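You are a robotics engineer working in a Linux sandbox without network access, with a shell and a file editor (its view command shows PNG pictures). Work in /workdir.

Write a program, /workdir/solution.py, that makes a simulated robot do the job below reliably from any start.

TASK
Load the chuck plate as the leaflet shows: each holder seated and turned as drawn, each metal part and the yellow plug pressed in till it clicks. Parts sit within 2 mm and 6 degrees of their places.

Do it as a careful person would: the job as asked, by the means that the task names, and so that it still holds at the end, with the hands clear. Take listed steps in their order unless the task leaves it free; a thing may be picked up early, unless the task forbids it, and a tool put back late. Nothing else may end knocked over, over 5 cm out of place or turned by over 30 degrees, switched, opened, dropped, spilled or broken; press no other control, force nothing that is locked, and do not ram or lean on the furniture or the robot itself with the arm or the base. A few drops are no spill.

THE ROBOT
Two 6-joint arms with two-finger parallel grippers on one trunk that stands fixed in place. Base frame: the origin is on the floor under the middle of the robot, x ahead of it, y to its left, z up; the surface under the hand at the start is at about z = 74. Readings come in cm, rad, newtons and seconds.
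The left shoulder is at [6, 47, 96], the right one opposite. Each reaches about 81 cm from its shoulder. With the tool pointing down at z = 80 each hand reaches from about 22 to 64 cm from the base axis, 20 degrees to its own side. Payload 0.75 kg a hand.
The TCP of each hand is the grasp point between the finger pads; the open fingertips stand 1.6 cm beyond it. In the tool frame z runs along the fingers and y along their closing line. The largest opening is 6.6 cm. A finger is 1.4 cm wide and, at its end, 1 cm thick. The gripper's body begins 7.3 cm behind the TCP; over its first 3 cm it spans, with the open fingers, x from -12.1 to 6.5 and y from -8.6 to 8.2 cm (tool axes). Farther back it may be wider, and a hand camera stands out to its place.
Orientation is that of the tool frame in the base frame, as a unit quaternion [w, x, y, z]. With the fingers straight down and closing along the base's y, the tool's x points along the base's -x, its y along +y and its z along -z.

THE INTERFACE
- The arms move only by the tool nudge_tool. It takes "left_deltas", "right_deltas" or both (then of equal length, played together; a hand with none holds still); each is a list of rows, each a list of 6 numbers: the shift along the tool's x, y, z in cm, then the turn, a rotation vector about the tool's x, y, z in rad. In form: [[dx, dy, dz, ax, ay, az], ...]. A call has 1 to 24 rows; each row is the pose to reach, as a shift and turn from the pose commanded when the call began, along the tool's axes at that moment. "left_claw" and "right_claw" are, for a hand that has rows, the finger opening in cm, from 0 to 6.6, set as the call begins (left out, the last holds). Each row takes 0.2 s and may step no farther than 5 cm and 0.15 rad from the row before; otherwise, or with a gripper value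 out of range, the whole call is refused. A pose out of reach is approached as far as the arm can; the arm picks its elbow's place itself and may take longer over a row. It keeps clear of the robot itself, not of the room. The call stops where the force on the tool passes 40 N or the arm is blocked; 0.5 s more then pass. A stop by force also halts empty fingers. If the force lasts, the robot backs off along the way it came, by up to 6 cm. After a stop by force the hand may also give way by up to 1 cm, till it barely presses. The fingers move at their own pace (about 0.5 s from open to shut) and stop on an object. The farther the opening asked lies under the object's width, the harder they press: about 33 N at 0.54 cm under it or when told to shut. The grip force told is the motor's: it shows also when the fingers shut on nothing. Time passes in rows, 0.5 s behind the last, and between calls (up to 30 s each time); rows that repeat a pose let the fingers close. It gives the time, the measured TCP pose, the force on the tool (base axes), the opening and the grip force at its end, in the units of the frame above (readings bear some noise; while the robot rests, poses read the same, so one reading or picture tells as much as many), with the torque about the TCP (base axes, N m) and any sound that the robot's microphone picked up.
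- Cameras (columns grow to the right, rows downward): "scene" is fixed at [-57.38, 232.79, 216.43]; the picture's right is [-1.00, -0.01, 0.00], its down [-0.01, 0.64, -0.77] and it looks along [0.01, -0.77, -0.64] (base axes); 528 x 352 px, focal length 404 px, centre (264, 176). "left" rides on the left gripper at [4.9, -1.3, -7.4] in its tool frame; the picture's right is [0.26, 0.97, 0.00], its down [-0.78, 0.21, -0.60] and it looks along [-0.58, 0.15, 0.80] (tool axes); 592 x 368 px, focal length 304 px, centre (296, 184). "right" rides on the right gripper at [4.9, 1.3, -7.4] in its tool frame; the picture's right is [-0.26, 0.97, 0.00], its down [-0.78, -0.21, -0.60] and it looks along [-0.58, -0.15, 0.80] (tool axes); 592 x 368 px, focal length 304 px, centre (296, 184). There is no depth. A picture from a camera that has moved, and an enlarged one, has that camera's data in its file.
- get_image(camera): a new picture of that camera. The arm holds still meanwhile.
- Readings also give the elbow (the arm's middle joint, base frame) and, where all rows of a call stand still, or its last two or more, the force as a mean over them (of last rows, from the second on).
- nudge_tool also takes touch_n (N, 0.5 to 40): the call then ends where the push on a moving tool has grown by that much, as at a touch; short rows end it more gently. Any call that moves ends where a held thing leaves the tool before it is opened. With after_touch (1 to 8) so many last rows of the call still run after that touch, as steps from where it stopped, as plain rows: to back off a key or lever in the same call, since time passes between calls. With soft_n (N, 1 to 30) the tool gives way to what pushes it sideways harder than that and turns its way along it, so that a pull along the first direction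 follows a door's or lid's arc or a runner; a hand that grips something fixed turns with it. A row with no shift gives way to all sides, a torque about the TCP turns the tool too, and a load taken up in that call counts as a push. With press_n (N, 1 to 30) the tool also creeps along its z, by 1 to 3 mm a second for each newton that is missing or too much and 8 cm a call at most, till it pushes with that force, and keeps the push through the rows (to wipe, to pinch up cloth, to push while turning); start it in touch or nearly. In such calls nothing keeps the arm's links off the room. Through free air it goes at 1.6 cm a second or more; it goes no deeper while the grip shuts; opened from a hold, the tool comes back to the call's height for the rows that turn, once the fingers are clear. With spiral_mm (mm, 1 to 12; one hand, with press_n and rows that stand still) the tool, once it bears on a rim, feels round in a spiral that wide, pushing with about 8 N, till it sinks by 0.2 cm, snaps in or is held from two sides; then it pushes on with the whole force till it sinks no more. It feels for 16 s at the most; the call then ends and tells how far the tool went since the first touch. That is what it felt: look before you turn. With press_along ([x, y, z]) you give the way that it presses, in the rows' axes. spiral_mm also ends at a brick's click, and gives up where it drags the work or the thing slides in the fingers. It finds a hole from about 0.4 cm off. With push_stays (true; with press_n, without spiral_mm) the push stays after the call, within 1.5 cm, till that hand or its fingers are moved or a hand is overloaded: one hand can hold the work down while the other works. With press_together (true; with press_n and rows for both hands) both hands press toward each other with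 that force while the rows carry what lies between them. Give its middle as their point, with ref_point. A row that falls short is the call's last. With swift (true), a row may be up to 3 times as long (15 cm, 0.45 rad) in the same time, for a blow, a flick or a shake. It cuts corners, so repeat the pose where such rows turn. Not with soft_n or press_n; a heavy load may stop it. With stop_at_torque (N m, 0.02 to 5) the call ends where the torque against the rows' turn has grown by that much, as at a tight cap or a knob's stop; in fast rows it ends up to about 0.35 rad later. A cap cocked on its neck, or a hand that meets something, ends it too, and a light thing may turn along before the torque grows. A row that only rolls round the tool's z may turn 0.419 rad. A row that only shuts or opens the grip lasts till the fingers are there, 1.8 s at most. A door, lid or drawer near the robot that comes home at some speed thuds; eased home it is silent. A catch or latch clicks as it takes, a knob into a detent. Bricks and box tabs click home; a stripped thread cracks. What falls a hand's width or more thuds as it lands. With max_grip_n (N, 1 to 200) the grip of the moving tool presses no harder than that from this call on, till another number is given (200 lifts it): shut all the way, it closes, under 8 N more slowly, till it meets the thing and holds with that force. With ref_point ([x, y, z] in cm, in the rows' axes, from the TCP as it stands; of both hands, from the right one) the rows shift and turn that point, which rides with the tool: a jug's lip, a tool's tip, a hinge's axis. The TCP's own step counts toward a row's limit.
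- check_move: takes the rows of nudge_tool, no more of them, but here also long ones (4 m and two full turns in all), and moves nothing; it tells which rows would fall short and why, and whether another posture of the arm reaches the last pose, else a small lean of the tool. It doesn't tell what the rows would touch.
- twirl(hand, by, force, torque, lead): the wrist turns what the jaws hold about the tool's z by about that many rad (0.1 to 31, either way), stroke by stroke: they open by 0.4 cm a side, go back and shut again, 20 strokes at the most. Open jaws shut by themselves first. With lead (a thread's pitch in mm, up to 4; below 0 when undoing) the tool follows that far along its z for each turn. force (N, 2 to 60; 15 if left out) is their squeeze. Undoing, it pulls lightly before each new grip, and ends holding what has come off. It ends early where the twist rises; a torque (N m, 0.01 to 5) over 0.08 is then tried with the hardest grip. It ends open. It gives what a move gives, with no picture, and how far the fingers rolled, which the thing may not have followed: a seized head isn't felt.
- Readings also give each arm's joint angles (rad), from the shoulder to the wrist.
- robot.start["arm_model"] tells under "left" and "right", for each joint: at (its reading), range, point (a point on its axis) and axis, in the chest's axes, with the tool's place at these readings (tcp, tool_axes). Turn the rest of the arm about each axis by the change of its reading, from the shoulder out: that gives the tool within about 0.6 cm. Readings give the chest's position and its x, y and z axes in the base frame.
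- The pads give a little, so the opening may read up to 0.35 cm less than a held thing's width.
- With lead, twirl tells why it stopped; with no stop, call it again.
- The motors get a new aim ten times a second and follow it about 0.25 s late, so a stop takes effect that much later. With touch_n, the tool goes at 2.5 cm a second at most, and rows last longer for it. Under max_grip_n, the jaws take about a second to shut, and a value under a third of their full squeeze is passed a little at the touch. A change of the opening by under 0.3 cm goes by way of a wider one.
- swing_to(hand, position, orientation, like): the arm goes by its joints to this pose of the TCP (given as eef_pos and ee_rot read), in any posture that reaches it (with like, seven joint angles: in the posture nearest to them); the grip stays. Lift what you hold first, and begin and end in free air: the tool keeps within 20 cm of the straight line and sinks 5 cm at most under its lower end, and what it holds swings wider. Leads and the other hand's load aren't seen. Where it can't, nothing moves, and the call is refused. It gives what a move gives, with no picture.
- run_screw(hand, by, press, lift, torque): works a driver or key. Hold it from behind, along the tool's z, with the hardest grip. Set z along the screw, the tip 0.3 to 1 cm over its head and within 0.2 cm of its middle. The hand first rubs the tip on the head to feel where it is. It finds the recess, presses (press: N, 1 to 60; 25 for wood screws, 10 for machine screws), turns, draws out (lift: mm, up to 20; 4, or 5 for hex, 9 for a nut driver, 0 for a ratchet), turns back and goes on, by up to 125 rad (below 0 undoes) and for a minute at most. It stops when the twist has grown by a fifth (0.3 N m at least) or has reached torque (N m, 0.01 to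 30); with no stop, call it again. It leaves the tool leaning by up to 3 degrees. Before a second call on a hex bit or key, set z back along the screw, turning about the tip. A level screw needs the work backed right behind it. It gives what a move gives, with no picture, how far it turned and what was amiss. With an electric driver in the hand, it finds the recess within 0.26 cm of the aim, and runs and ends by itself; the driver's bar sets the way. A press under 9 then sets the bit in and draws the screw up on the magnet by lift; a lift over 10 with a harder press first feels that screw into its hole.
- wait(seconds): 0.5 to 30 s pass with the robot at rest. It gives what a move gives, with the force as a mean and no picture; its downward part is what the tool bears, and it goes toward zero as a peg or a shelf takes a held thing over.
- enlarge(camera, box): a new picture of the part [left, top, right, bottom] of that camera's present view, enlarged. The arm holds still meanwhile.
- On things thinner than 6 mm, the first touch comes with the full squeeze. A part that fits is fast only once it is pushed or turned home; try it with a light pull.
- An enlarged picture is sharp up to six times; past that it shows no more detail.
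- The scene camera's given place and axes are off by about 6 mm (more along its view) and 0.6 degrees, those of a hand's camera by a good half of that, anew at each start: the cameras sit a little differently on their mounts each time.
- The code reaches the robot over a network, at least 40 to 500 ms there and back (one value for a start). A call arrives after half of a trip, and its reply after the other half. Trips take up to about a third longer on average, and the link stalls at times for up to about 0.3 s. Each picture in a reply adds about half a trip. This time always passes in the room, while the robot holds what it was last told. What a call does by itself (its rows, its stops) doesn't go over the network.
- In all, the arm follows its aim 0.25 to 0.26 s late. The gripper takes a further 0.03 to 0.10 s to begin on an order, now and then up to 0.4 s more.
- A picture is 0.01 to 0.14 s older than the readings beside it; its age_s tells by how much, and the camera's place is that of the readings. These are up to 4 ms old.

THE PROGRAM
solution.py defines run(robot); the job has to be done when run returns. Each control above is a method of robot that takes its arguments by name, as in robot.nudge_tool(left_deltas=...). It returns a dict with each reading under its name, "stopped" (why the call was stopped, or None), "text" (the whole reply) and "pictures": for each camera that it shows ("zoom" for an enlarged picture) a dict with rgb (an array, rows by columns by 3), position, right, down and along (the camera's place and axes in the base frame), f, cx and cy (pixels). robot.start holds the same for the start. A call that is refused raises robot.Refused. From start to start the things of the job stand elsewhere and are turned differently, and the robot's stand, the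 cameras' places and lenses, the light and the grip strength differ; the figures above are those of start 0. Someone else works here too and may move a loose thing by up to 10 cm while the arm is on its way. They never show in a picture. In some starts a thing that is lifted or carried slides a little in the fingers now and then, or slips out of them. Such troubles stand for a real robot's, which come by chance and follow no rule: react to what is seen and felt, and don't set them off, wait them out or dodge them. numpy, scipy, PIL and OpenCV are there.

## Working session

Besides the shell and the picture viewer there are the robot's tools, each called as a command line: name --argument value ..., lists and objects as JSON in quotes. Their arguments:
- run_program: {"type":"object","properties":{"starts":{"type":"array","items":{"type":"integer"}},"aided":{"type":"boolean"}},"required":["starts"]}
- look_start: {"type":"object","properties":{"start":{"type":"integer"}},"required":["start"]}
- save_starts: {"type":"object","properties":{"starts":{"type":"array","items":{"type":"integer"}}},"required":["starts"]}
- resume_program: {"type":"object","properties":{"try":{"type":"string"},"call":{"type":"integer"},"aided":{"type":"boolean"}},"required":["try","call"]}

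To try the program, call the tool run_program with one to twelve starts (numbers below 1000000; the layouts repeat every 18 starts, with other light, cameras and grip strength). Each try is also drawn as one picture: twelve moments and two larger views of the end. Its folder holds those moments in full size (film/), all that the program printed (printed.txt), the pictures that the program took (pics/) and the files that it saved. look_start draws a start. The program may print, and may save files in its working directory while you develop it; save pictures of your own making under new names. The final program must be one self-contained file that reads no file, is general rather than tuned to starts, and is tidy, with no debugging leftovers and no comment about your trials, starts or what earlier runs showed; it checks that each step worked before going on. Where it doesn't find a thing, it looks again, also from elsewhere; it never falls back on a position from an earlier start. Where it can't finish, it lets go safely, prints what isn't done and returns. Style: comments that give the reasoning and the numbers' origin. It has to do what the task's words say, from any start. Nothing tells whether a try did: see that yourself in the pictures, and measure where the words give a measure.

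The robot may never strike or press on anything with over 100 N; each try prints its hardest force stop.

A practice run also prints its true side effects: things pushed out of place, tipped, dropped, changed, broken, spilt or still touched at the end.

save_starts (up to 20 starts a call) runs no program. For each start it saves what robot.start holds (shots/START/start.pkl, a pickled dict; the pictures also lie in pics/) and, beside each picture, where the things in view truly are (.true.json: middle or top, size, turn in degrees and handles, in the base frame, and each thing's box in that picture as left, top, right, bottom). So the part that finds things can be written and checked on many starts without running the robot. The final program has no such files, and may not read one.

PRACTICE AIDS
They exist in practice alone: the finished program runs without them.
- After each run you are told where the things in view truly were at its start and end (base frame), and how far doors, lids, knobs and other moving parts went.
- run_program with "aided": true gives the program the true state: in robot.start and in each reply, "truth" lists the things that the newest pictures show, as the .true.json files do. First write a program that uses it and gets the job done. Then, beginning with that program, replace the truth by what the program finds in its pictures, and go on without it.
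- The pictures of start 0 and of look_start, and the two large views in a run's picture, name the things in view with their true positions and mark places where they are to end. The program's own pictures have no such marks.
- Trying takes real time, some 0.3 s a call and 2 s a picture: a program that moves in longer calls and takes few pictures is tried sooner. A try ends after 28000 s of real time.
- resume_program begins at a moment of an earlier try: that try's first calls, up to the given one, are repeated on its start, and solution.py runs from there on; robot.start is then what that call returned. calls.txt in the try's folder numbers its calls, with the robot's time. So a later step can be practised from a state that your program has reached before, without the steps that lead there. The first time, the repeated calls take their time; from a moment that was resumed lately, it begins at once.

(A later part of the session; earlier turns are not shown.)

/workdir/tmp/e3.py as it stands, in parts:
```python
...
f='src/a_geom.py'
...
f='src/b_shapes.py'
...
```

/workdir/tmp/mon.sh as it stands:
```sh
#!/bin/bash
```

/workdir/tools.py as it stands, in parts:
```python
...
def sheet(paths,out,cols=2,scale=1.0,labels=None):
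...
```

run_program --starts '[163,164,165,166,167,168]'

```text
start 163: the program ran to its end; ended at 872 s after 353 calls; force stops 0; side effects: none; picture: runs/054_start163/film.png
truly, at the start (base frame, cm): sprung holder middle [57.8, 14.2, 79.0], turned -4.0 degrees; sprung holder middle [58.9, 5.7, 79.0], turned 56.0 degrees; sprung holder middle [60.6, 28.7, 79.0], turned -107.0 degrees; slit block middle [61.2, -21.1, 79.1], turned 143.0 degrees; brass comb middle [52.2, -21.5, 78.3], turned -108.0 degrees; dovetail punch middle [47.0, -5.7, 78.8], turned 74.0 degrees; blanking plug middle [33.8, -31.4, 76.0], turned -38.0 degrees; chuck plate middle [35.7, 5.0, 77.9], turned -90.0 degrees; blue parts case middle [34.0, -46.0, 74.8], turned -8.0 degrees; red parts case middle [48.0, -45.5, 74.8], turned 7.0 degrees; chuck kit board middle [42.0, 3.0, 76.9], turned -90.0 degrees; brown mailer left inner wall middle [38.1, -57.6, 74.1], turned to 0.0 degrees (shut 90.0, open 0.0)
truly, at the end (base frame, cm): sprung holder middle [36.5, 18.5, 80.8], turned 0.0 degrees; sprung holder middle [36.5, -8.5, 80.8], turned 0.0 degrees; sprung holder middle [36.5, 9.5, 80.8], turned -90.0 degrees; slit block middle [36.5, 18.5, 88.5], turned 180.0 degrees; brass comb middle [36.5, 9.5, 86.7], turned -90.0 degrees; dovetail punch middle [36.5, -8.5, 87.2], turned 0.0 degrees; blanking plug middle [36.5, 0.5, 80.4], turned 167.0 degrees; blue parts case middle [34.0, -46.0, 74.8], turned -8.0 degrees; brown mailer left inner wall middle [38.1, -57.6, 74.1], turned to 0.0 degrees (shut 90.0, open 0.0); red parts case middle [48.0, -45.5, 74.8], turned 7.0 degrees; brown mailer left wall top middle [38.1, -60.8, 74.1], turned to 0.0 degrees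 (shut 90.0, open 0.0); brown mailer left outer wall middle [38.1, -64.0, 74.1], turned to -0.0 degrees (shut 90.0, open 0.0); brown mailer left front ear middle [30.1, -65.0, 74.1], turned to -0.0 degrees (shut 90.0, open 0.0); brown mailer left back ear middle [46.1, -65.0, 74.1], turned to 0.0 degrees (shut 90.0, open 0.0); brown mailer left lid wing middle [54.3, -65.9, 74.1], turned to 0.0 degrees (shut 90.0, open 0.0)
truly, parts that move: brown mailer left inner wall turns from 90 (shut) to 0 (open) degrees: 0 at the start, 0 to 0 on the way, 0 at the end; brown mailer left wall top turns from 90 (shut) to 0 (open) degrees: 0 at the start, 0 to 0 on the way, 0 at the end; brown mailer left front ear turns from 90 (shut) to 0 (open) degrees: -0 at the start, -0 to -0 on the way, -0 at the end; brown mailer left outer wall turns from 90 (shut) to 0 (open) degrees: -0 at the start, -0 to -0 on the way, -0 at the end; brown mailer left back ear turns from 90 (shut) to 0 (open) degrees: 0 at the start, 0 to 0 on the way, 0 at the end; brown mailer front wall turns from 90 (shut) to 0 (open) degrees: -0 at the start, -0 to -0 on the way, -0 at the end; brown mailer left lid wing turns from 90 (shut) to 0 (open) degrees: 0 at the start, 0 to 0 on the way, 0 at the end; brown mailer back wall turns from 90 (shut) to 0 (open) degrees: -0 at the start, -0 to -0 on the way, -0 at the end
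the holder slipped out of the fingers
the holder has slid in the fingers
no clear way for the left arm
no clear way for the left arm
no clear way for the left arm
no clear way for the left arm
the slit block has not reached its place
things have moved near the slit block
The chuck plate is loaded.

start 164: the program ran to its end; ended at 1073 s after 457 calls; force stops 1, the hardest at 40 N; side effects: none; picture: runs/054_start164/film.png
truly, at the start (base frame, cm): sprung holder middle [60.8, 5.2, 79.0], turned -161.0 degrees; sprung holder middle [46.3, -6.3, 80.0], turned 15.0 degrees; sprung holder middle [54.0, -8.5, 80.0], turned -162.0 degrees; slit block middle [30.3, -25.9, 80.1], turned 178.0 degrees; brass comb middle [62.9, -23.2, 75.3], turned -178.0 degrees; dovetail punch middle [47.3, -30.8, 78.8], turned -38.0 degrees; blanking plug middle [38.0, -22.0, 77.0], turned -125.0 degrees; chuck plate middle [35.7, 0.0, 77.9], turned -90.0 degrees; red parts case middle [48.0, -50.5, 74.8], turned 7.0 degrees; chuck kit board middle [42.0, -2.0, 76.9], turned -90.0 degrees; blue parts case middle [34.0, -51.0, 74.8], turned -8.0 degrees; brown mailer left inner wall middle [38.1, -62.6, 74.1], turned to 0.0 degrees (shut 90.0, open 0.0)
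truly, at the end (base frame, cm): sprung holder middle [36.5, 13.5, 80.8], turned 0.0 degrees; sprung holder middle [36.5, -13.5, 80.8], turned 0.0 degrees; sprung holder middle [36.5, 4.5, 80.8], turned -90.0 degrees; slit block middle [36.5, 13.5, 88.5], turned -180.0 degrees; brass comb middle [36.5, 4.5, 86.7], turned -90.0 degrees; dovetail punch middle [36.5, -13.5, 87.2], turned 0.0 degrees; blanking plug middle [36.5, -4.5, 80.4], turned -95.0 degrees; blue parts case middle [34.0, -51.0, 74.8], turned -8.0 degrees; red parts case middle [48.0, -50.5, 74.8], turned 7.0 degrees; brown mailer left inner wall middle [38.1, -62.6, 74.1], turned to 0.0 degrees (shut 90.0, open 0.0); brown mailer left wall top middle [38.1, -65.8, 74.1], turned to 0.0 degrees (shut 90.0, open 0.0); brown mailer left outer wall middle [38.1, -69.0, 74.1], turned to -0.0 degrees (shut 90.0, open 0.0); brown mailer left front ear middle [30.1, -70.0, 74.1], turned to -0.0 degrees (shut 90.0, open 0.0); brown mailer left back ear middle [46.1, -70.0, 74.1], turned to 0.0 degrees (shut 90.0, open 0.0)
truly, parts that move: brown mailer left inner wall turns from 90 (shut) to 0 (open) degrees: 0 at the start, 0 to 0 on the way, 0 at the end; brown mailer left wall top turns from 90 (shut) to 0 (open) degrees: 0 at the start, 0 to 0 on the way, 0 at the end; brown mailer left outer wall turns from 90 (shut) to 0 (open) degrees: -0 at the start, -0 to -0 on the way, -0 at the end; brown mailer left front ear turns from 90 (shut) to 0 (open) degrees: -0 at the start, -0 to -0 on the way, -0 at the end; brown mailer left back ear turns from 90 (shut) to 0 (open) degrees: 0 at the start, 0 to 0 on the way, 0 at the end; brown mailer left lid wing turns from 90 (shut) to 0 (open) degrees: 0 at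 the start, 0 to 0 on the way, 0 at the end
the holder slipped out of the fingers
the holder slipped out of the fingers
the dovetail punch slipped out of the fingers
the dovetail punch has slid in the fingers
The chuck plate is loaded.

start 165: the program ran to its end; ended at 553 s after 274 calls; force stops 0; side effects: none; picture: runs/054_start165/film.png
truly, at the start (base frame, cm): sprung holder middle [58.5, 22.4, 79.0], turned 178.0 degrees; sprung holder middle [47.4, 6.2, 80.3], turned 166.0 degrees; sprung holder middle [58.9, -13.6, 79.0], turned -51.0 degrees; slit block middle [48.5, -17.4, 80.1], turned -171.0 degrees; brass comb middle [28.9, -35.9, 78.3], turned 105.0 degrees; dovetail punch middle [59.2, -30.2, 77.8], turned 6.0 degrees; blanking plug middle [45.0, -28.6, 77.0], turned 18.0 degrees; chuck plate middle [35.7, -5.0, 77.9], turned -90.0 degrees; chuck kit board middle [42.0, -7.0, 76.9], turned -90.0 degrees; blue parts case middle [34.0, -56.0, 74.8], turned -8.0 degrees; red parts case middle [48.0, -55.5, 74.8], turned 7.0 degrees
truly, at the end (base frame, cm): sprung holder middle [36.5, -0.5, 80.8], turned -90.0 degrees; sprung holder middle [36.5, 8.5, 80.8], turned -180.0 degrees; sprung holder middle [36.5, -18.5, 80.8], turned 0.0 degrees; slit block middle [36.5, 8.5, 88.5], turned -180.0 degrees; brass comb middle [36.5, -0.5, 86.7], turned 90.0 degrees; dovetail punch middle [36.5, -18.5, 87.2], turned 0.0 degrees; blanking plug middle [36.5, -9.5, 80.4], turned -72.0 degrees; blue parts case middle [34.0, -56.0, 74.8], turned -8.0 degrees; red parts case middle [48.0, -55.5, 74.8], turned 7.0 degrees; brown mailer left inner wall middle [38.1, -67.6, 74.1], turned to 0.0 degrees (shut 90.0, open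 0.0); brown mailer left wall top middle [38.1, -70.8, 74.1], turned to 0.0 degrees (shut 90.0, open 0.0); brown mailer left outer wall middle [38.1, -74.0, 74.1], turned to -0.0 degrees (shut 90.0, open 0.0); brown mailer left front ear middle [30.1, -75.0, 74.1], turned to -0.0 degrees (shut 90.0, open 0.0)
truly, parts that move: brown mailer left inner wall turns from 90 (shut) to 0 (open) degrees: 0 at the start, 0 to 0 on the way, 0 at the end; brown mailer left outer wall turns from 90 (shut) to 0 (open) degrees: -0 at the start, -0 to -0 on the way, -0 at the end; brown mailer left wall top turns from 90 (shut) to 0 (open) degrees: 0 at the start, 0 to 0 on the way, 0 at the end; brown mailer left front ear turns from 90 (shut) to 0 (open) degrees: -0 at the start, -0 to -0 on the way, -0 at the end; brown mailer left back ear turns from 90 (shut) to 0 (open) degrees: 0 at the start, 0 to 0 on the way, 0 at the end; brown mailer left lid wing turns from 90 (shut) to 0 (open) degrees: 0 at the start, 0 to 0 on the way, 0 at the end; brown mailer back wall turns from 90 (shut) to 0 (open) degrees: -0 at the start, -0 to -0 on the way, -0 at the end
things have moved near the plug
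The chuck plate is loaded.

start 166: the program ran to its end; ended at 1339 s after 565 calls; force stops 0; side effects: none; picture: runs/054_start166/film.png
truly, at the start (base frame, cm): sprung holder middle [59.5, 17.4, 79.0], turned 55.0 degrees; sprung holder middle [59.2, 28.5, 79.0], turned -79.0 degrees; sprung holder middle [50.7, 9.0, 80.0], turned -151.0 degrees; slit block middle [40.9, -13.2, 80.1], turned -163.0 degrees; brass comb middle [46.5, -3.7, 78.3], turned -23.0 degrees; dovetail punch middle [61.3, 6.5, 77.8], turned -158.0 degrees; blanking plug middle [55.2, -16.1, 77.0], turned 84.0 degrees; chuck plate middle [35.7, 15.0, 77.9], turned -90.0 degrees; chuck kit board middle [42.0, 13.0, 76.9], turned -90.0 degrees; blue parts case middle [34.0, -36.0, 74.8], turned -8.0 degrees
truly, at the end (base frame, cm): sprung holder middle [36.5, 1.5, 80.8], turned 0.0 degrees; sprung holder middle [36.5, 28.5, 80.8], turned 0.0 degrees; sprung holder middle [36.5, 19.5, 80.8], turned 90.0 degrees; slit block middle [36.5, 28.5, 88.5], turned 0.0 degrees; brass comb middle [36.5, 19.5, 86.7], turned -90.0 degrees; dovetail punch middle [36.5, 1.5, 87.2], turned -180.0 degrees; blanking plug middle [36.5, 10.5, 80.4], turned 100.0 degrees; brown mailer left inner wall middle [38.1, -47.6, 74.1], turned to 0.0 degrees (shut 90.0, open 0.0); brown mailer left wall top middle [38.1, -50.8, 74.1], turned to 0.0 degrees (shut 90.0, open 0.0); blue parts case middle [34.0, -36.0, 74.8], turned -8.0 degrees; brown mailer left front ear middle [30.1, -55.0, 74.1], turned to -0.0 degrees (shut 90.0, open 0.0); brown mailer left outer wall middle [38.1, -54.0, 74.1], turned to -0.0 degrees (shut 90.0, open 0.0); brown mailer left back ear middle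 [46.1, -55.0, 74.1], turned to 0.0 degrees (shut 90.0, open 0.0); red parts case middle [48.0, -35.5, 74.8], turned 7.0 degrees; brown mailer front wall middle [30.0, -66.0, 74.1], turned to -0.0 degrees (shut 90.0, open 0.0); brown mailer middle [38.1, -66.0, 74.1], turned -90.0 degrees
truly, parts that move: brown mailer left inner wall turns from 90 (shut) to 0 (open) degrees: 0 at the start, 0 to 0 on the way, 0 at the end; brown mailer left wall top turns from 90 (shut) to 0 (open) degrees: 0 at the start, 0 to 0 on the way, 0 at the end; brown mailer left front ear turns from 90 (shut) to 0 (open) degrees: -0 at the start, -0 to -0 on the way, -0 at the end; brown mailer left outer wall turns from 90 (shut) to 0 (open) degrees: -0 at the start, -0 to -0 on the way, -0 at the end; brown mailer left back ear turns from 90 (shut) to 0 (open) degrees: 0 at the start, 0 to 0 on the way, 0 at the end; brown mailer front wall turns from 90 (shut) to 0 (open) degrees: -0 at the start, -0 to -0 on the way, -0 at the end; brown mailer lid turns from 90 (shut) to 0 (open) degrees: -0 at the start, -0 to -0 on the way, -0 at the end; brown mailer back wall turns from 90 (shut) to 0 (open) degrees: -0 at the start, -0 to -0 on the way, -0 at the end
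the holder slipped out of the fingers
the holder slipped out of the fingers
the holder slipped out of the fingers
the holder has not reached its place
the brass comb has slid in the fingers
The chuck plate is loaded.

start 167: the program ran to its end; ended at 786 s after 320 calls; force stops 0; side effects: none; picture: runs/054_start167/film.png
truly, at the start (base frame, cm): sprung holder middle [47.3, 26.4, 79.0], turned 125.0 degrees; sprung holder middle [44.9, 5.0, 77.9], turned -55.0 degrees; sprung holder middle [59.7, 12.7, 79.0], turned -63.0 degrees; slit block middle [36.6, -44.3, 75.3], turned 0.0 degrees; brass comb middle [54.4, -6.1, 78.3], turned 108.0 degrees; dovetail punch middle [47.8, -33.0, 78.8], turned -53.0 degrees; blanking plug middle [54.9, -14.7, 77.0], turned 136.0 degrees; chuck plate middle [35.7, -5.0, 77.9], turned -90.0 degrees; chuck kit board middle [42.0, -7.0, 76.9], turned -90.0 degrees; chuck plate leaflet middle [77.8, -10.5, 87.3], turned -81.0 degrees; blue parts case middle [34.0, -56.0, 74.8], turned -8.0 degrees
truly, at the end (base frame, cm): sprung holder middle [36.5, 8.5, 80.8], turned -180.0 degrees; sprung holder middle [36.5, -18.5, 80.8], turned 180.0 degrees; sprung holder middle [36.5, -0.5, 80.8], turned -90.0 degrees; slit block middle [36.5, 8.5, 88.5], turned -180.0 degrees; brass comb middle [36.5, -0.5, 86.7], turned 90.0 degrees; dovetail punch middle [36.5, -18.5, 87.2], turned 0.0 degrees; blanking plug middle [36.5, -9.5, 80.4], turned -43.0 degrees; blue parts case middle [34.0, -56.0, 74.8], turned -8.0 degrees; red parts case middle [48.0, -55.5, 74.8], turned 7.0 degrees; brown mailer left inner wall middle [38.1, -67.6, 74.1], turned to 0.0 degrees (shut 90.0, open 0.0); brown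 mailer left wall top middle [38.1, -70.8, 74.1], turned to 0.0 degrees (shut 90.0, open 0.0); brown mailer left outer wall middle [38.1, -74.0, 74.1], turned to -0.0 degrees (shut 90.0, open 0.0); brown mailer left front ear middle [30.1, -75.0, 74.1], turned to -0.0 degrees (shut 90.0, open 0.0)
truly, parts that move: brown mailer left inner wall turns from 90 (shut) to 0 (open) degrees: 0 at the start, 0 to 0 on the way, 0 at the end; brown mailer left wall top turns from 90 (shut) to 0 (open) degrees: 0 at the start, 0 to 0 on the way, 0 at the end; brown mailer left outer wall turns from 90 (shut) to 0 (open) degrees: -0 at the start, -0 to -0 on the way, -0 at the end; brown mailer left front ear turns from 90 (shut) to 0 (open) degrees: -0 at the start, -0 to -0 on the way, -0 at the end; brown mailer left back ear turns from 90 (shut) to 0 (open) degrees: 0 at the start, 0 to 0 on the way, 0 at the end; brown mailer left lid wing turns from 90 (shut) to 0 (open) degrees: 0 at the start, 0 to 0 on the way, 0 at the end; brown mailer back wall turns from 90 (shut) to 0 (open) degrees: -0 at the start, -0 to -0 on the way, -0 at the end
The chuck plate is loaded.

start 168: the program ran to its end; ended at 1162 s after 458 calls; force stops 0; side effects: none; picture: runs/054_start168/film.png
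truly, at the start (base frame, cm): sprung holder middle [50.6, 7.3, 80.0], turned 180.0 degrees; sprung holder middle [65.7, 32.7, 79.0], turned -89.0 degrees; sprung holder middle [68.2, 12.1, 76.5], turned 151.0 degrees; slit block middle [49.5, -14.9, 80.1], turned 89.0 degrees; brass comb middle [32.7, -18.2, 78.3], turned -118.0 degrees; brown mailer front wall middle [35.0, -71.0, 74.1], turned to -0.0 degrees (shut 90.0, open 0.0); brown mailer right front ear middle [35.1, -82.0, 74.1], turned to -0.0 degrees (shut 90.0, open 0.0); brown mailer middle [43.1, -71.0, 74.1], turned -90.0 degrees; brown mailer left front ear middle [35.1, -60.0, 74.1], turned to -0.0 degrees (shut 90.0, open 0.0); brown mailer right outer wall middle [43.1, -83.0, 74.1], turned to -0.0 degrees (shut 90.0, open 0.0); brown mailer left outer wall middle [43.1, -59.0, 74.1], turned to -0.0 degrees (shut 90.0, open 0.0); brown mailer right wall top middle [43.1, -86.2, 74.1], turned to 0.0 degrees (shut 90.0, open 0.0); brown mailer back wall middle [51.3, -71.0, 74.1], turned to -0.0 degrees (shut 90.0, open 0.0); brown mailer left wall top middle [43.1, -55.8, 74.1], turned to 0.0 degrees (shut 90.0, open 0.0); brown mailer right inner wall middle [43.1, -89.4, 74.1], turned to 0.0 degrees (shut 90.0, open 0.0); brown mailer right back ear middle [51.1, -82.0, 74.1], turned to 0.0 degrees (shut 90.0, open 0.0)
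truly, at the end (base frame, cm): sprung holder middle [41.5, 14.5, 80.8], turned -90.0 degrees; sprung holder middle [41.5, 23.5, 80.8], turned 180.0 degrees; sprung holder middle [41.5, -3.5, 80.8], turned 180.0 degrees; slit block middle [41.5, 23.5, 88.5], turned 180.0 degrees; brass comb middle [41.5, 14.5, 86.7], turned 90.0 degrees; dovetail punch middle [41.5, -3.5, 87.2], turned 179.0 degrees; blanking plug middle [41.5, 5.5, 80.4], turned 38.0 degrees; blue parts case middle [39.0, -41.0, 74.8], turned -8.0 degrees; brown mailer left inner wall middle [43.1, -52.6, 74.1], turned to 0.0 degrees (shut 90.0, open 0.0); brown mailer left front ear middle [35.1, -60.0, 74.1], turned to -0.0 degrees (shut 90.0, open 0.0); brown mailer left wall top middle [43.1, -55.8, 74.1], turned to 0.0 degrees (shut 90.0, open 0.0); brown mailer left outer wall middle [43.1, -59.0, 74.1], turned to -0.0 degrees (shut 90.0, open 0.0); red parts case middle [53.0, -40.5, 74.8], turned 7.0 degrees; brown mailer left back ear middle [51.1, -60.0, 74.1], turned to 0.0 degrees (shut 90.0, open 0.0); brown mailer front wall middle [35.0, -71.0, 74.1], turned to -0.0 degrees (shut 90.0, open 0.0); brown mailer middle [43.1, -71.0, 74.1], turned -90.0 degrees
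truly, parts that move: brown mailer front wall turns from 90 (shut) to 0 (open) degrees: -0 at the start, -0 to -0 on the way, -0 at the end; brown mailer right front ear turns from 90 (shut) to 0 (open) degrees: -0 at the start, -0 to -0 on the way, -0 at the end; brown mailer left front ear turns from 90 (shut) to 0 (open) degrees: -0 at the start, -0 to -0 on the way, -0 at the end; brown mailer right outer wall turns from 90 (shut) to 0 (open) degrees: -0 at the start, -0 to -0 on the way, -0 at the end; brown mailer left outer wall turns from 90 (shut) to 0 (open) degrees: -0 at the start, -0 to -0 on the way, -0 at the end; brown mailer right wall top turns from 90 (shut) to 0 (open) degrees: 0 at the start, 0 to 0 on the way, 0 at the end; brown mailer back wall turns from 90 (shut) to 0 (open) degrees: -0 at the start, -0 to -0 on the way, -0 at the end; brown mailer left wall top turns from 90 (shut) to 0 (open) degrees: 0 at the start, 0 to 0 on the way, 0 at the end
the plug is not where it was
The chuck plate is loaded.
```

```bash
cd /workdir; python dev/slitsheet.py runs/054_start163,36.5,18.5 runs/054_start164,36.5,13.5 runs/054_start165,36.5,8.5 runs/054_start166,36.5,28.5 runs/054_start167,36.5,8.5 runs/054_start168,41.5,23.5 && cp tmp/s.png tmp/a.png; python - <<'E'
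import cv2,numpy as np,glob
from tools import sheet
def load(f): im=cv2.imread(f); return cv2.rotate((255*(im/255.)**0.75).astype(np.uint8),cv2.ROTATE_180)
fs=[f for f in sorted(glob.glob('runs/054_start163/pics/*.png')) if 'zoom' not in f and 'scene' not in f]
fs=[f for f in fs if 175<=int(f.split('/')[-1][:3])<=330]
sheet([load(f) for f in fs],'tmp/b.png',7,0.45,[f.split('/')[-1][:-4] for f in fs])
E
```

```text
(no output)
```

View /workdir/tmp/a.png

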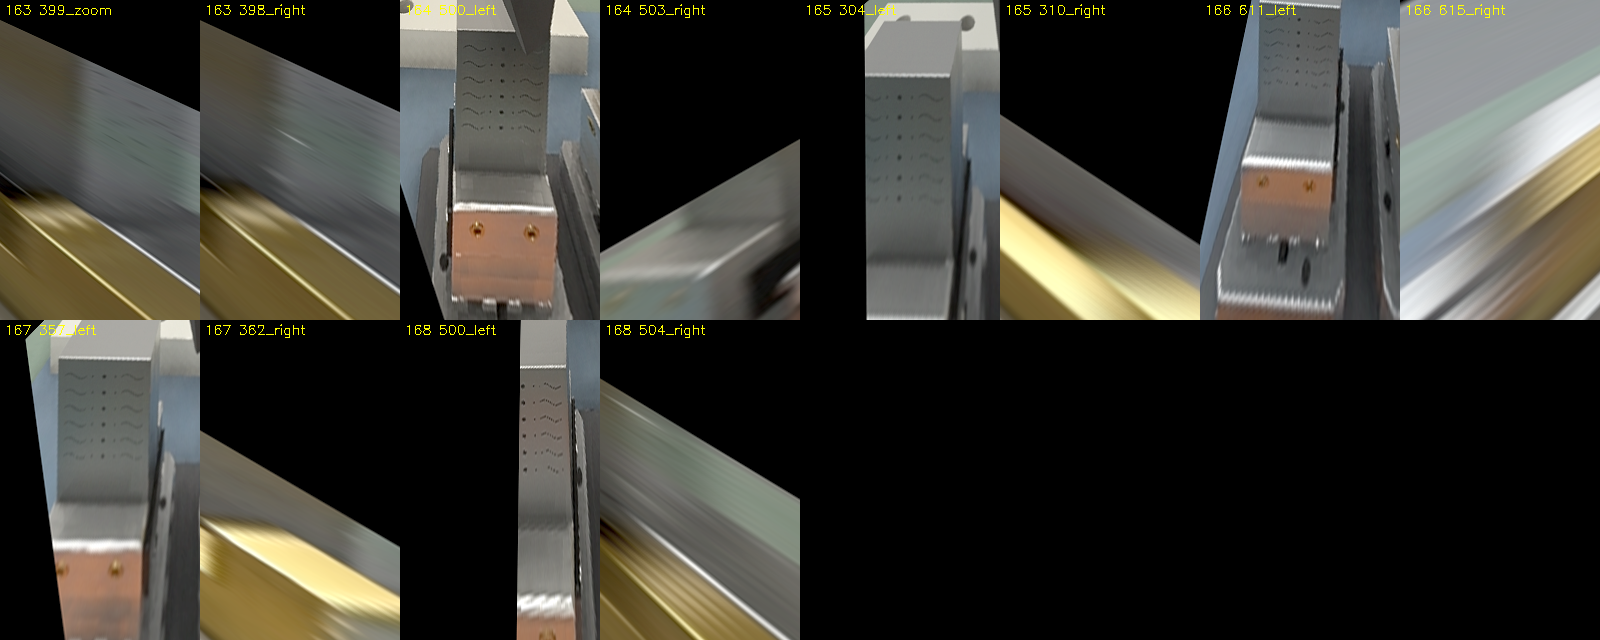

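View /workdir/tmp/b.png

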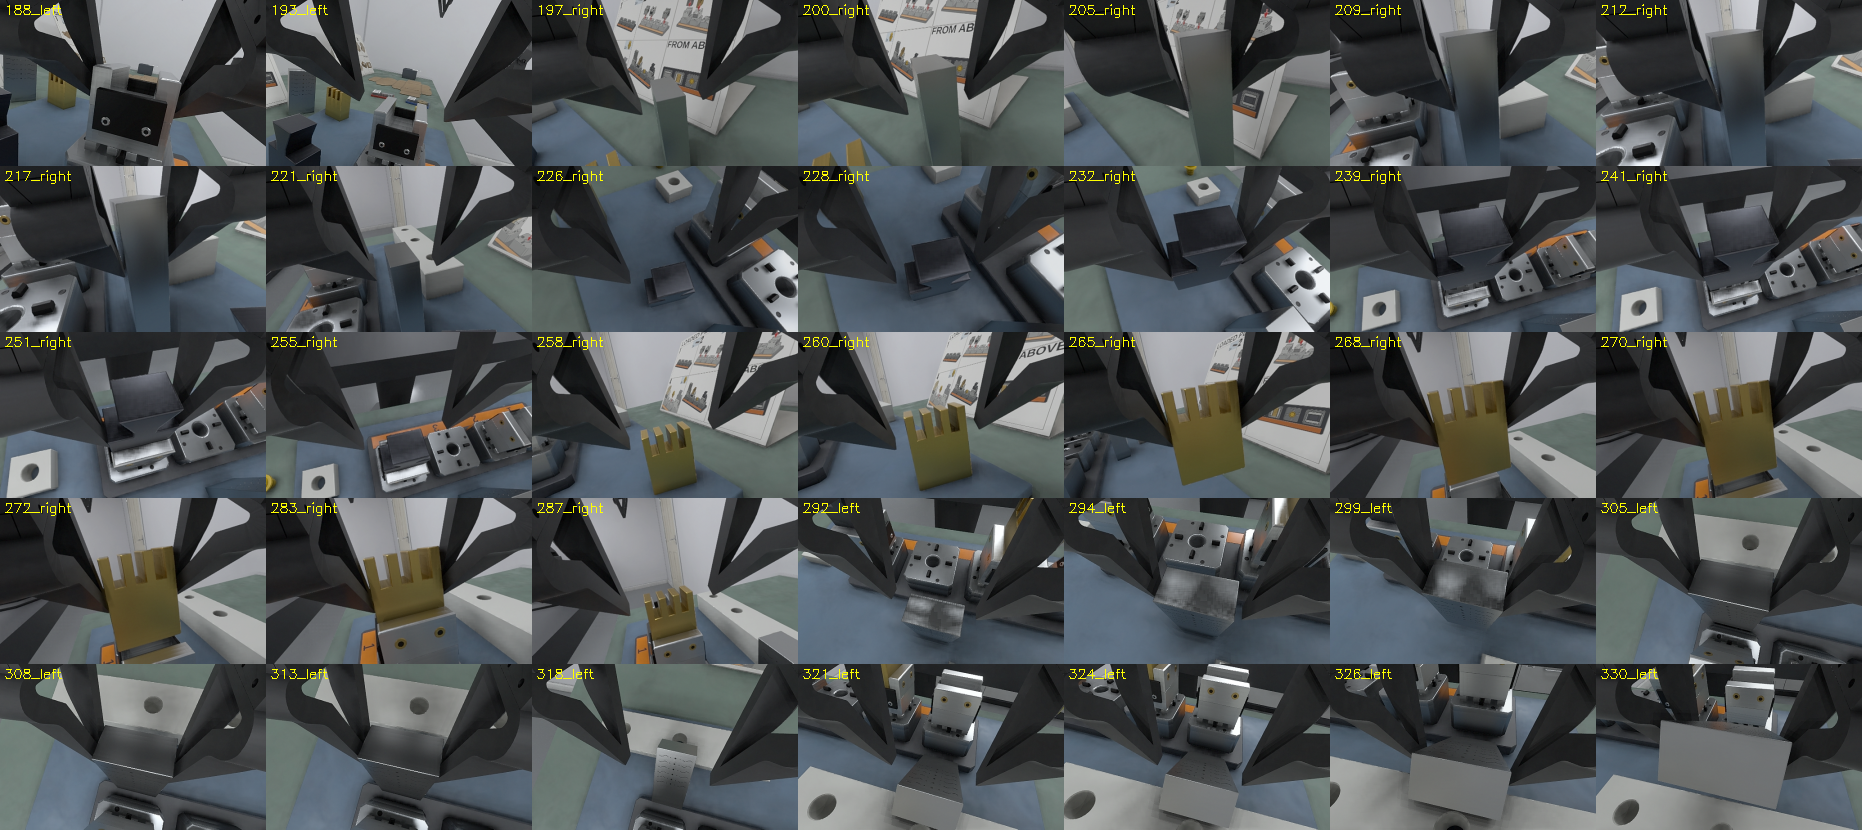

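run_program --starts '[700000,700002,700003,700004,700008,700011]'

```text
start 700000: the program ran to its end; ended at 1219 s after 470 calls; force stops 0; side effects: none; picture: runs/055_start700000/film.png
truly, at the start (base frame, cm): sprung holder middle [63.9, 4.4, 76.8], turned 88.0 degrees; sprung holder middle [64.3, -4.6, 76.5], turned 135.0 degrees; sprung holder middle [53.0, 20.3, 79.0], turned -12.0 degrees; slit block middle [50.4, -38.6, 80.1], turned 93.0 degrees; brass comb middle [61.6, -14.8, 75.3], turned -35.0 degrees; dovetail punch middle [43.5, -36.5, 78.8], turned -126.0 degrees; blanking plug middle [48.1, -20.8, 77.0], turned -102.0 degrees; chuck plate middle [35.7, -10.0, 77.9], turned -90.0 degrees; chuck kit board middle [42.0, -12.0, 76.9], turned -90.0 degrees
truly, at the end (base frame, cm): sprung holder middle [36.5, -5.5, 80.8], turned -90.0 degrees; sprung holder middle [36.5, -23.5, 80.8], turned -180.0 degrees; sprung holder middle [36.5, 3.5, 80.8], turned 179.0 degrees; slit block middle [36.5, 3.5, 88.5], turned 0.0 degrees; brass comb middle [36.5, -5.5, 86.7], turned 90.0 degrees; dovetail punch middle [36.5, -23.5, 87.2], turned -179.0 degrees; blanking plug middle [36.5, -14.5, 80.4], turned 176.0 degrees; blue parts case middle [34.0, -61.0, 74.8], turned -8.0 degrees; red parts case middle [48.0, -60.5, 74.8], turned 7.0 degrees; brown mailer left inner wall middle [38.1, -72.6, 74.1], turned to 0.0 degrees (shut 90.0, open 0.0); brown mailer left wall top middle [38.1, -75.8, 74.1], turned to 0.0 degrees (shut 90.0, open 0.0)
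truly, parts that move: brown mailer left inner wall turns from 90 (shut) to 0 (open) degrees: 0 at the start, 0 to 0 on the way, 0 at the end; brown mailer left lid wing turns from 90 (shut) to 0 (open) degrees: 0 at the start, 0 to 0 on the way, 0 at the end; brown mailer left wall top turns from 90 (shut) to 0 (open) degrees: 0 at the start, 0 to 0 on the way, 0 at the end
The chuck plate is loaded.

start 700002: the program ran to its end; ended at 873 s after 378 calls; force stops 0; side effects: none; picture: runs/055_start700002/film.png
truly, at the start (base frame, cm): sprung holder middle [40.0, 29.3, 77.5], turned 168.0 degrees; sprung holder middle [57.7, 29.9, 79.0], turned -93.0 degrees; sprung holder middle [63.8, 16.4, 76.5], turned -180.0 degrees; slit block middle [51.3, 1.2, 80.1], turned -91.0 degrees; brass comb middle [61.3, -20.7, 77.3], turned -55.0 degrees; dovetail punch middle [41.0, -19.0, 78.8], turned 114.0 degrees; blanking plug middle [46.7, -3.9, 77.0], turned 134.0 degrees; chuck plate middle [35.7, 5.0, 77.9], turned -90.0 degrees; chuck kit board middle [42.0, 3.0, 76.9], turned -90.0 degrees
truly, at the end (base frame, cm): sprung holder middle [36.5, 9.5, 80.8], turned -90.0 degrees; sprung holder middle [36.5, 18.5, 80.8], turned -180.0 degrees; sprung holder middle [36.5, -8.5, 80.8], turned 180.0 degrees; slit block middle [36.5, 18.5, 88.5], turned 0.0 degrees; brass comb middle [36.5, 9.5, 86.7], turned 90.0 degrees; dovetail punch middle [36.5, -8.5, 87.2], turned 0.0 degrees; blanking plug middle [36.5, 0.5, 80.4], turned -8.0 degrees; blue parts case middle [34.0, -46.0, 74.8], turned -8.0 degrees; brown mailer left inner wall middle [38.1, -57.6, 74.1], turned to 0.0 degrees (shut 90.0, open 0.0); red parts case middle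 [48.0, -45.5, 74.8], turned 7.0 degrees; brown mailer left wall top middle [38.1, -60.7, 74.1], turned to 0.0 degrees (shut 90.0, open 0.0); brown mailer left outer wall middle [38.1, -64.0, 74.1], turned to -0.0 degrees (shut 90.0, open 0.0); brown mailer left front ear middle [30.1, -65.0, 74.1], turned to -0.0 degrees (shut 90.0, open 0.0); brown mailer left back ear middle [46.1, -64.9, 74.1], turned to 0.0 degrees (shut 90.0, open 0.0); brown mailer front wall middle [30.0, -76.0, 74.1], turned to -0.0 degrees (shut 90.0, open 0.0); brown mailer middle [38.1, -76.0, 74.1], turned -90.0 degrees
truly, parts that move: brown mailer left inner wall turns from 90 (shut) to 0 (open) degrees: 0 at the start, 0 to 0 on the way, 0 at the end; brown mailer left wall top turns from 90 (shut) to 0 (open) degrees: 0 at the start, 0 to 0 on the way, 0 at the end; brown mailer left outer wall turns from 90 (shut) to 0 (open) degrees: -0 at the start, -0 to -0 on the way, -0 at the end; brown mailer left back ear turns from 90 (shut) to 0 (open) degrees: 0 at the start, 0 to 0 on the way, 0 at the end; brown mailer left front ear turns from 90 (shut) to 0 (open) degrees: -0 at the start, -0 to -0 on the way, -0 at the end; brown mailer front wall turns from 90 (shut) to 0 (open) degrees: -0 at the start, -0 to -0 on the way, -0 at the end; brown mailer left lid wing turns from 90 (shut) to 0 (open) degrees: 0 at the start, 0 to 0 on the way, 0 at the end
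The chuck plate is loaded.

start 700003: the program ran to its end; ended at 709 s after 307 calls; force stops 0; side effects: none; picture: runs/055_start700003/film.png
truly, at the start (base frame, cm): sprung holder middle [57.8, 14.2, 79.0], turned -4.0 degrees; sprung holder middle [58.9, 5.7, 79.0], turned 56.0 degrees; sprung holder middle [60.6, 28.7, 79.0], turned -107.0 degrees; slit block middle [61.2, -21.1, 79.1], turned 143.0 degrees; brass comb middle [52.2, -21.5, 78.3], turned -108.0 degrees; dovetail punch middle [47.0, -5.7, 78.8], turned 74.0 degrees; brown mailer front wall middle [30.0, -76.0, 74.1], turned to -0.0 degrees (shut 90.0, open 0.0); brown mailer left front ear middle [30.1, -65.0, 74.1], turned to -0.0 degrees (shut 90.0, open 0.0); brown mailer middle [38.1, -76.0, 74.1], turned -90.0 degrees; brown mailer left outer wall middle [38.1, -64.0, 74.1], turned to -0.0 degrees (shut 90.0, open 0.0); brown mailer left wall top middle [38.1, -60.8, 74.1], turned to 0.0 degrees (shut 90.0, open 0.0); brown mailer back wall middle [46.3, -76.0, 74.1], turned to -0.0 degrees (shut 90.0, open 0.0); brown mailer right front ear middle [30.1, -87.0, 74.1], turned to -0.0 degrees (shut 90.0, open 0.0); chuck plate middle [35.7, 5.0, 77.9], turned -90.0 degrees; brown mailer left inner wall middle [38.1, -57.6, 74.1], turned to 0.0 degrees (shut 90.0, open 0.0); brown mailer left back ear middle [46.1, -65.0, 74.1], turned to 0.0 degrees (shut 90.0, open 0.0)
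truly, at the end (base frame, cm): sprung holder middle [36.5, 18.5, 80.8], turned 0.0 degrees; sprung holder middle [36.5, -8.5, 80.8], turned 0.0 degrees; sprung holder middle [36.5, 9.5, 80.8], turned -90.0 degrees; slit block middle [36.5, 18.5, 88.5], turned 0.0 degrees; brass comb middle [36.5, 9.5, 86.7], turned -90.0 degrees; dovetail punch middle [36.5, -8.5, 87.2], turned 0.0 degrees; blanking plug middle [36.5, 0.5, 80.4], turned -75.0 degrees; blue parts case middle [34.0, -46.0, 74.8], turned -8.0 degrees; brown mailer left inner wall middle [38.1, -57.6, 74.1], turned to 0.0 degrees (shut 90.0, open 0.0); red parts case middle [48.0, -45.5, 74.8], turned 7.0 degrees; brown mailer left wall top middle [38.1, -60.8, 74.1], turned to 0.0 degrees (shut 90.0, open 0.0); brown mailer left outer wall middle [38.1, -64.0, 74.1], turned to -0.0 degrees (shut 90.0, open 0.0); brown mailer left front ear middle [30.1, -65.0, 74.1], turned to -0.0 degrees (shut 90.0, open 0.0); brown mailer left back ear middle [46.1, -65.0, 74.1], turned to 0.0 degrees (shut 90.0, open 0.0)
truly, parts that move: brown mailer front wall turns from 90 (shut) to 0 (open) degrees: -0 at the start, -0 to -0 on the way, -0 at the end; brown mailer left front ear turns from 90 (shut) to 0 (open) degrees: -0 at the start, -0 to -0 on the way, -0 at the end; brown mailer left outer wall turns from 90 (shut) to 0 (open) degrees: -0 at the start, -0 to -0 on the way, -0 at the end; brown mailer left wall top turns from 90 (shut) to 0 (open) degrees: 0 at the start, 0 to 0 on the way, 0 at the end; brown mailer back wall turns from 90 (shut) to 0 (open) degrees: -0 at the start, -0 to -0 on the way, -0 at the end; brown mailer right front ear turns from 90 (shut) to 0 (open) degrees: -0 at the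 start, -0 to -0 on the way, -0 at the end; brown mailer left inner wall turns from 90 (shut) to 0 (open) degrees: 0 at the start, 0 to 0 on the way, 0 at the end; brown mailer left back ear turns from 90 (shut) to 0 (open) degrees: 0 at the start, 0 to 0 on the way, 0 at the end
the holder has slid in the fingers
the slit block has slid in the fingers
The chuck plate is loaded.

start 700004: the program ran to its end; ended at 830 s after 334 calls; force stops 0; side effects: none; picture: runs/055_start700004/film.png
truly, at the start (base frame, cm): sprung holder middle [60.8, 5.2, 79.0], turned -161.0 degrees; sprung holder middle [46.3, -6.3, 80.0], turned 15.0 degrees; sprung holder middle [54.0, -8.5, 80.0], turned -162.0 degrees; slit block middle [30.3, -25.9, 80.1], turned 178.0 degrees; brass comb middle [62.9, -23.2, 75.3], turned -178.0 degrees; dovetail punch middle [47.3, -30.8, 78.8], turned -38.0 degrees; blanking plug middle [38.0, -22.0, 77.0], turned -125.0 degrees; chuck plate middle [35.7, 0.0, 77.9], turned -90.0 degrees; chuck kit board middle [42.0, -2.0, 76.9], turned -90.0 degrees; blue parts case middle [34.0, -51.0, 74.8], turned -8.0 degrees; red parts case middle [48.0, -50.5, 74.8], turned 7.0 degrees
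truly, at the end (base frame, cm): sprung holder middle [36.5, 13.5, 80.8], turned -180.0 degrees; sprung holder middle [36.5, -13.5, 80.8], turned 0.0 degrees; sprung holder middle [36.5, 4.5, 80.8], turned -90.0 degrees; slit block middle [36.5, 13.5, 88.5], turned -180.0 degrees; brass comb middle [36.5, 4.5, 86.7], turned -90.0 degrees; dovetail punch middle [36.5, -13.5, 87.2], turned 0.0 degrees; blanking plug middle [36.5, -4.5, 80.4], turned 132.0 degrees; blue parts case middle [34.0, -51.0, 74.8], turned -8.0 degrees; red parts case middle [48.0, -50.5, 74.8], turned 7.0 degrees; brown mailer left inner wall middle [38.1, -62.6, 74.1], turned to 0.0 degrees (shut 90.0, open 0.0); brown mailer left wall top middle [38.1, -65.8, 74.1], turned to 0.0 degrees (shut 90.0, open 0.0); brown mailer left outer wall middle [38.1, -69.0, 74.1], turned to -0.0 degrees (shut 90.0, open 0.0); brown mailer left front ear middle [30.1, -70.0, 74.1], turned to -0.0 degrees (shut 90.0, open 0.0); brown mailer left back ear middle [46.1, -70.0, 74.1], turned to 0.0 degrees (shut 90.0, open 0.0)
truly, parts that move: brown mailer left inner wall turns from 90 (shut) to 0 (open) degrees: 0 at the start, 0 to 0 on the way, 0 at the end; brown mailer left wall top turns from 90 (shut) to 0 (open) degrees: 0 at the start, 0 to 0 on the way, 0 at the end; brown mailer left outer wall turns from 90 (shut) to 0 (open) degrees: -0 at the start, -0 to -0 on the way, -0 at the end; brown mailer left back ear turns from 90 (shut) to 0 (open) degrees: 0 at the start, 0 to 0 on the way, 0 at the end; brown mailer left front ear turns from 90 (shut) to 0 (open) degrees: -0 at the start, -0 to -0 on the way, -0 at the end; brown mailer left lid wing turns from 90 (shut) to 0 (open) degrees: 0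 at the start, 0 to 0 on the way, 0 at the end; brown mailer front wall turns from 90 (shut) to 0 (open) degrees: -0 at the start, -0 to -0 on the way, -0 at the end; brown mailer back wall turns from 90 (shut) to 0 (open) degrees: -0 at the start, -0 to -0 on the way, -0 at the end
The chuck plate is loaded.

start 700008: the program ran to its end; ended at 1612 s after 538 calls; force stops 0; side effects: none; picture: runs/055_start700008/film.png
truly, at the start (base frame, cm): sprung holder middle [50.6, 7.3, 80.0], turned 180.0 degrees; sprung holder middle [65.7, 32.7, 79.0], turned -89.0 degrees; sprung holder middle [68.2, 12.2, 76.5], turned 151.0 degrees; slit block middle [49.5, -14.9, 80.1], turned 89.0 degrees; brass comb middle [32.7, -18.2, 78.3], turned -118.0 degrees; dovetail punch middle [54.0, -21.6, 78.8], turned -111.0 degrees; brown mailer front wall middle [35.0, -71.0, 74.1], turned to -0.0 degrees (shut 90.0, open 0.0); brown mailer right front ear middle [35.1, -82.0, 74.1], turned to -0.0 degrees (shut 90.0, open 0.0); brown mailer middle [43.1, -71.0, 74.1], turned -90.0 degrees; brown mailer left front ear middle [35.1, -59.9, 74.1], turned to -0.0 degrees (shut 90.0, open 0.0); brown mailer right outer wall middle [43.1, -83.0, 74.1], turned to -0.0 degrees (shut 90.0, open 0.0); brown mailer left outer wall middle [43.1, -59.0, 74.1], turned to -0.0 degrees (shut 90.0, open 0.0); brown mailer right wall top middle [43.1, -86.2, 74.1], turned to 0.0 degrees (shut 90.0, open 0.0); brown mailer back wall middle [51.3, -71.0, 74.1], turned to -0.0 degrees (shut 90.0, open 0.0); brown mailer left wall top middle [43.1, -55.7, 74.1], turned to 0.0 degrees (shut 90.0, open 0.0); brown mailer right inner wall middle [43.1, -89.4, 74.1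], turned to 0.0 degrees (shut 90.0, open 0.0)
truly, at the end (base frame, cm): sprung holder middle [41.5, 14.5, 80.8], turned -89.0 degrees; sprung holder middle [41.5, 23.5, 80.8], turned 179.0 degrees; sprung holder middle [41.5, -3.5, 80.8], turned -179.0 degrees; slit block middle [41.5, 23.5, 88.5], turned 179.0 degrees; brass comb middle [41.5, 14.5, 86.7], turned 90.0 degrees; dovetail punch middle [41.5, -3.5, 87.2], turned -179.0 degrees; blanking plug middle [41.5, 5.5, 80.4], turned -108.0 degrees; blue parts case middle [39.0, -41.0, 74.8], turned -8.0 degrees; brown mailer left inner wall middle [43.1, -52.6, 74.1], turned to 0.0 degrees (shut 90.0, open 0.0); brown mailer left front ear middle [35.1, -59.9, 74.1], turned to -0.0 degrees (shut 90.0, open 0.0); brown mailer left wall top middle [43.1, -55.7, 74.1], turned to 0.0 degrees (shut 90.0, open 0.0); brown mailer left outer wall middle [43.1, -59.0, 74.1], turned to -0.0 degrees (shut 90.0, open 0.0); red parts case middle [53.0, -40.5, 74.8], turned 7.0 degrees; brown mailer left back ear middle [51.1, -59.9, 74.1], turned to 0.0 degrees (shut 90.0, open 0.0); brown mailer front wall middle [35.0, -71.0, 74.1], turned to -0.0 degrees (shut 90.0, open 0.0); brown mailer middle [43.1, -71.0, 74.1], turned -90.0 degrees
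truly, parts that move: brown mailer front wall turns from 90 (shut) to 0 (open) degrees: -0 at the start, -0 to -0 on the way, -0 at the end; brown mailer right front ear turns from 90 (shut) to 0 (open) degrees: -0 at the start, -0 to -0 on the way, -0 at the end; brown mailer left front ear turns from 90 (shut) to 0 (open) degrees: -0 at the start, -0 to -0 on the way, -0 at the end; brown mailer right outer wall turns from 90 (shut) to 0 (open) degrees: -0 at the start, -0 to -0 on the way, -0 at the end; brown mailer left outer wall turns from 90 (shut) to 0 (open) degrees: -0 at the start, -0 to -0 on the way, -0 at the end; brown mailer right wall top turns from 90 (shut) to 0 (open) degrees: 0 at the start, 0 to 0 on the way, 0 at the end; brown mailer back wall turns from 90 (shut) to 0 (open) degrees: -0 at the start, -0 to -0 on the way, -0 at the end; brown mailer left wall top turns from 90 (shut) to 0 (open) degrees: 0 at the start, 0 to 0 on the way, 0 at the end
the holder is not where it was
the plug has slid in the fingers
The chuck plate is loaded.

start 700011: the program ran to its end; ended at 784 s after 342 calls; force stops 0; side effects: none; picture: runs/055_start700011/film.png
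truly, at the start (base frame, cm): sprung holder middle [45.8, 15.2, 80.0], turned 91.0 degrees; sprung holder middle [59.9, 17.0, 79.0], turned -138.0 degrees; sprung holder middle [59.5, 3.2, 79.0], turned 70.0 degrees; slit block middle [66.1, -8.8, 76.4], turned -68.0 degrees; brass comb middle [44.0, -35.9, 75.3], turned 88.0 degrees; dovetail punch middle [48.4, -22.6, 78.8], turned 18.0 degrees; red parts case middle [48.0, -50.5, 74.8], turned 7.0 degrees; blue parts case middle [34.0, -51.0, 74.8], turned -8.0 degrees; chuck plate middle [35.7, 0.0, 77.9], turned -90.0 degrees
truly, at the end (base frame, cm): sprung holder middle [36.5, 13.5, 80.8], turned 1.0 degrees; sprung holder middle [36.5, 4.5, 80.8], turned -90.0 degrees; sprung holder middle [36.5, -13.5, 80.8], turned 0.0 degrees; slit block middle [36.5, 13.5, 88.5], turned 0.0 degrees; brass comb middle [36.5, 4.5, 86.7], turned -90.0 degrees; dovetail punch middle [36.5, -13.5, 87.2], turned 0.0 degrees; blanking plug middle [36.5, -4.5, 80.5], turned -133.0 degrees; blue parts case middle [34.0, -51.0, 74.8], turned -8.0 degrees; red parts case middle [48.0, -50.5, 74.8], turned 7.0 degrees; brown mailer left inner wall middle [38.1, -62.6, 74.1], turned to 0.0 degrees (shut 90.0, open 0.0); brown mailer left wall top middle [38.1, -65.8, 74.1], turned to 0.0 degrees (shut 90.0, open 0.0); brown mailer left outer wall middle [38.1, -69.0, 74.1], turned to -0.0 degrees (shut 90.0, open 0.0); brown mailer left front ear middle [30.1, -70.0, 74.1], turned to -0.0 degrees (shut 90.0, open 0.0); brown mailer left back ear middle [46.1, -70.0, 74.1], turned to 0.0 degrees (shut 90.0, open 0.0)
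truly, parts that move: brown mailer left inner wall turns from 90 (shut) to 0 (open) degrees: 0 at the start, 0 to 0 on the way, 0 at the end; brown mailer left wall top turns from 90 (shut) to 0 (open) degrees: 0 at the start, 0 to 0 on the way, 0 at the end; brown mailer left outer wall turns from 90 (shut) to 0 (open) degrees: -0 at the start, -0 to -0 on the way, -0 at the end; brown mailer left back ear turns from 90 (shut) to 0 (open) degrees: 0 at the start, 0 to 0 on the way, 0 at the end; brown mailer left front ear turns from 90 (shut) to 0 (open) degrees: -0 at the start, -0 to -0 on the way, -0 at the end; brown mailer left lid wing turns from 90 (shut) to 0 (open) degrees: 0 at the start, 0 to 0 on the way, 0 at the end; brown mailer back wall turns from 90 (shut) to 0 (open) degrees: -0 at the start, -0 to -0 on the way, -0 at the end
The chuck plate is loaded.
```

```bash
cd /workdir; pkill -f tmp/mon.sh; cmp solution.py tmp/final_C.py && cmp solution.py runs/055_start700011/solution.py && echo same; grep -c -E "slipped out|left the tool" runs/05[2-5]_*/printed.txt | grep -v ":0"; python dev/slitsheet.py runs/055_start700000,36.5,3.5 runs/055_start700002,36.5,18.5 runs/055_start700003,36.5,18.5 runs/055_start700004,36.5,13.5 runs/055_start700008,41.5,23.5 runs/055_start700011,36.5,13.5
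```

```text
same
runs/052_start152/printed.txt:2
runs/052_start155/printed.txt:1
runs/052_start156/printed.txt:1
runs/054_start163/printed.txt:1
runs/054_start164/printed.txt:3
runs/054_start166/printed.txt:3
```

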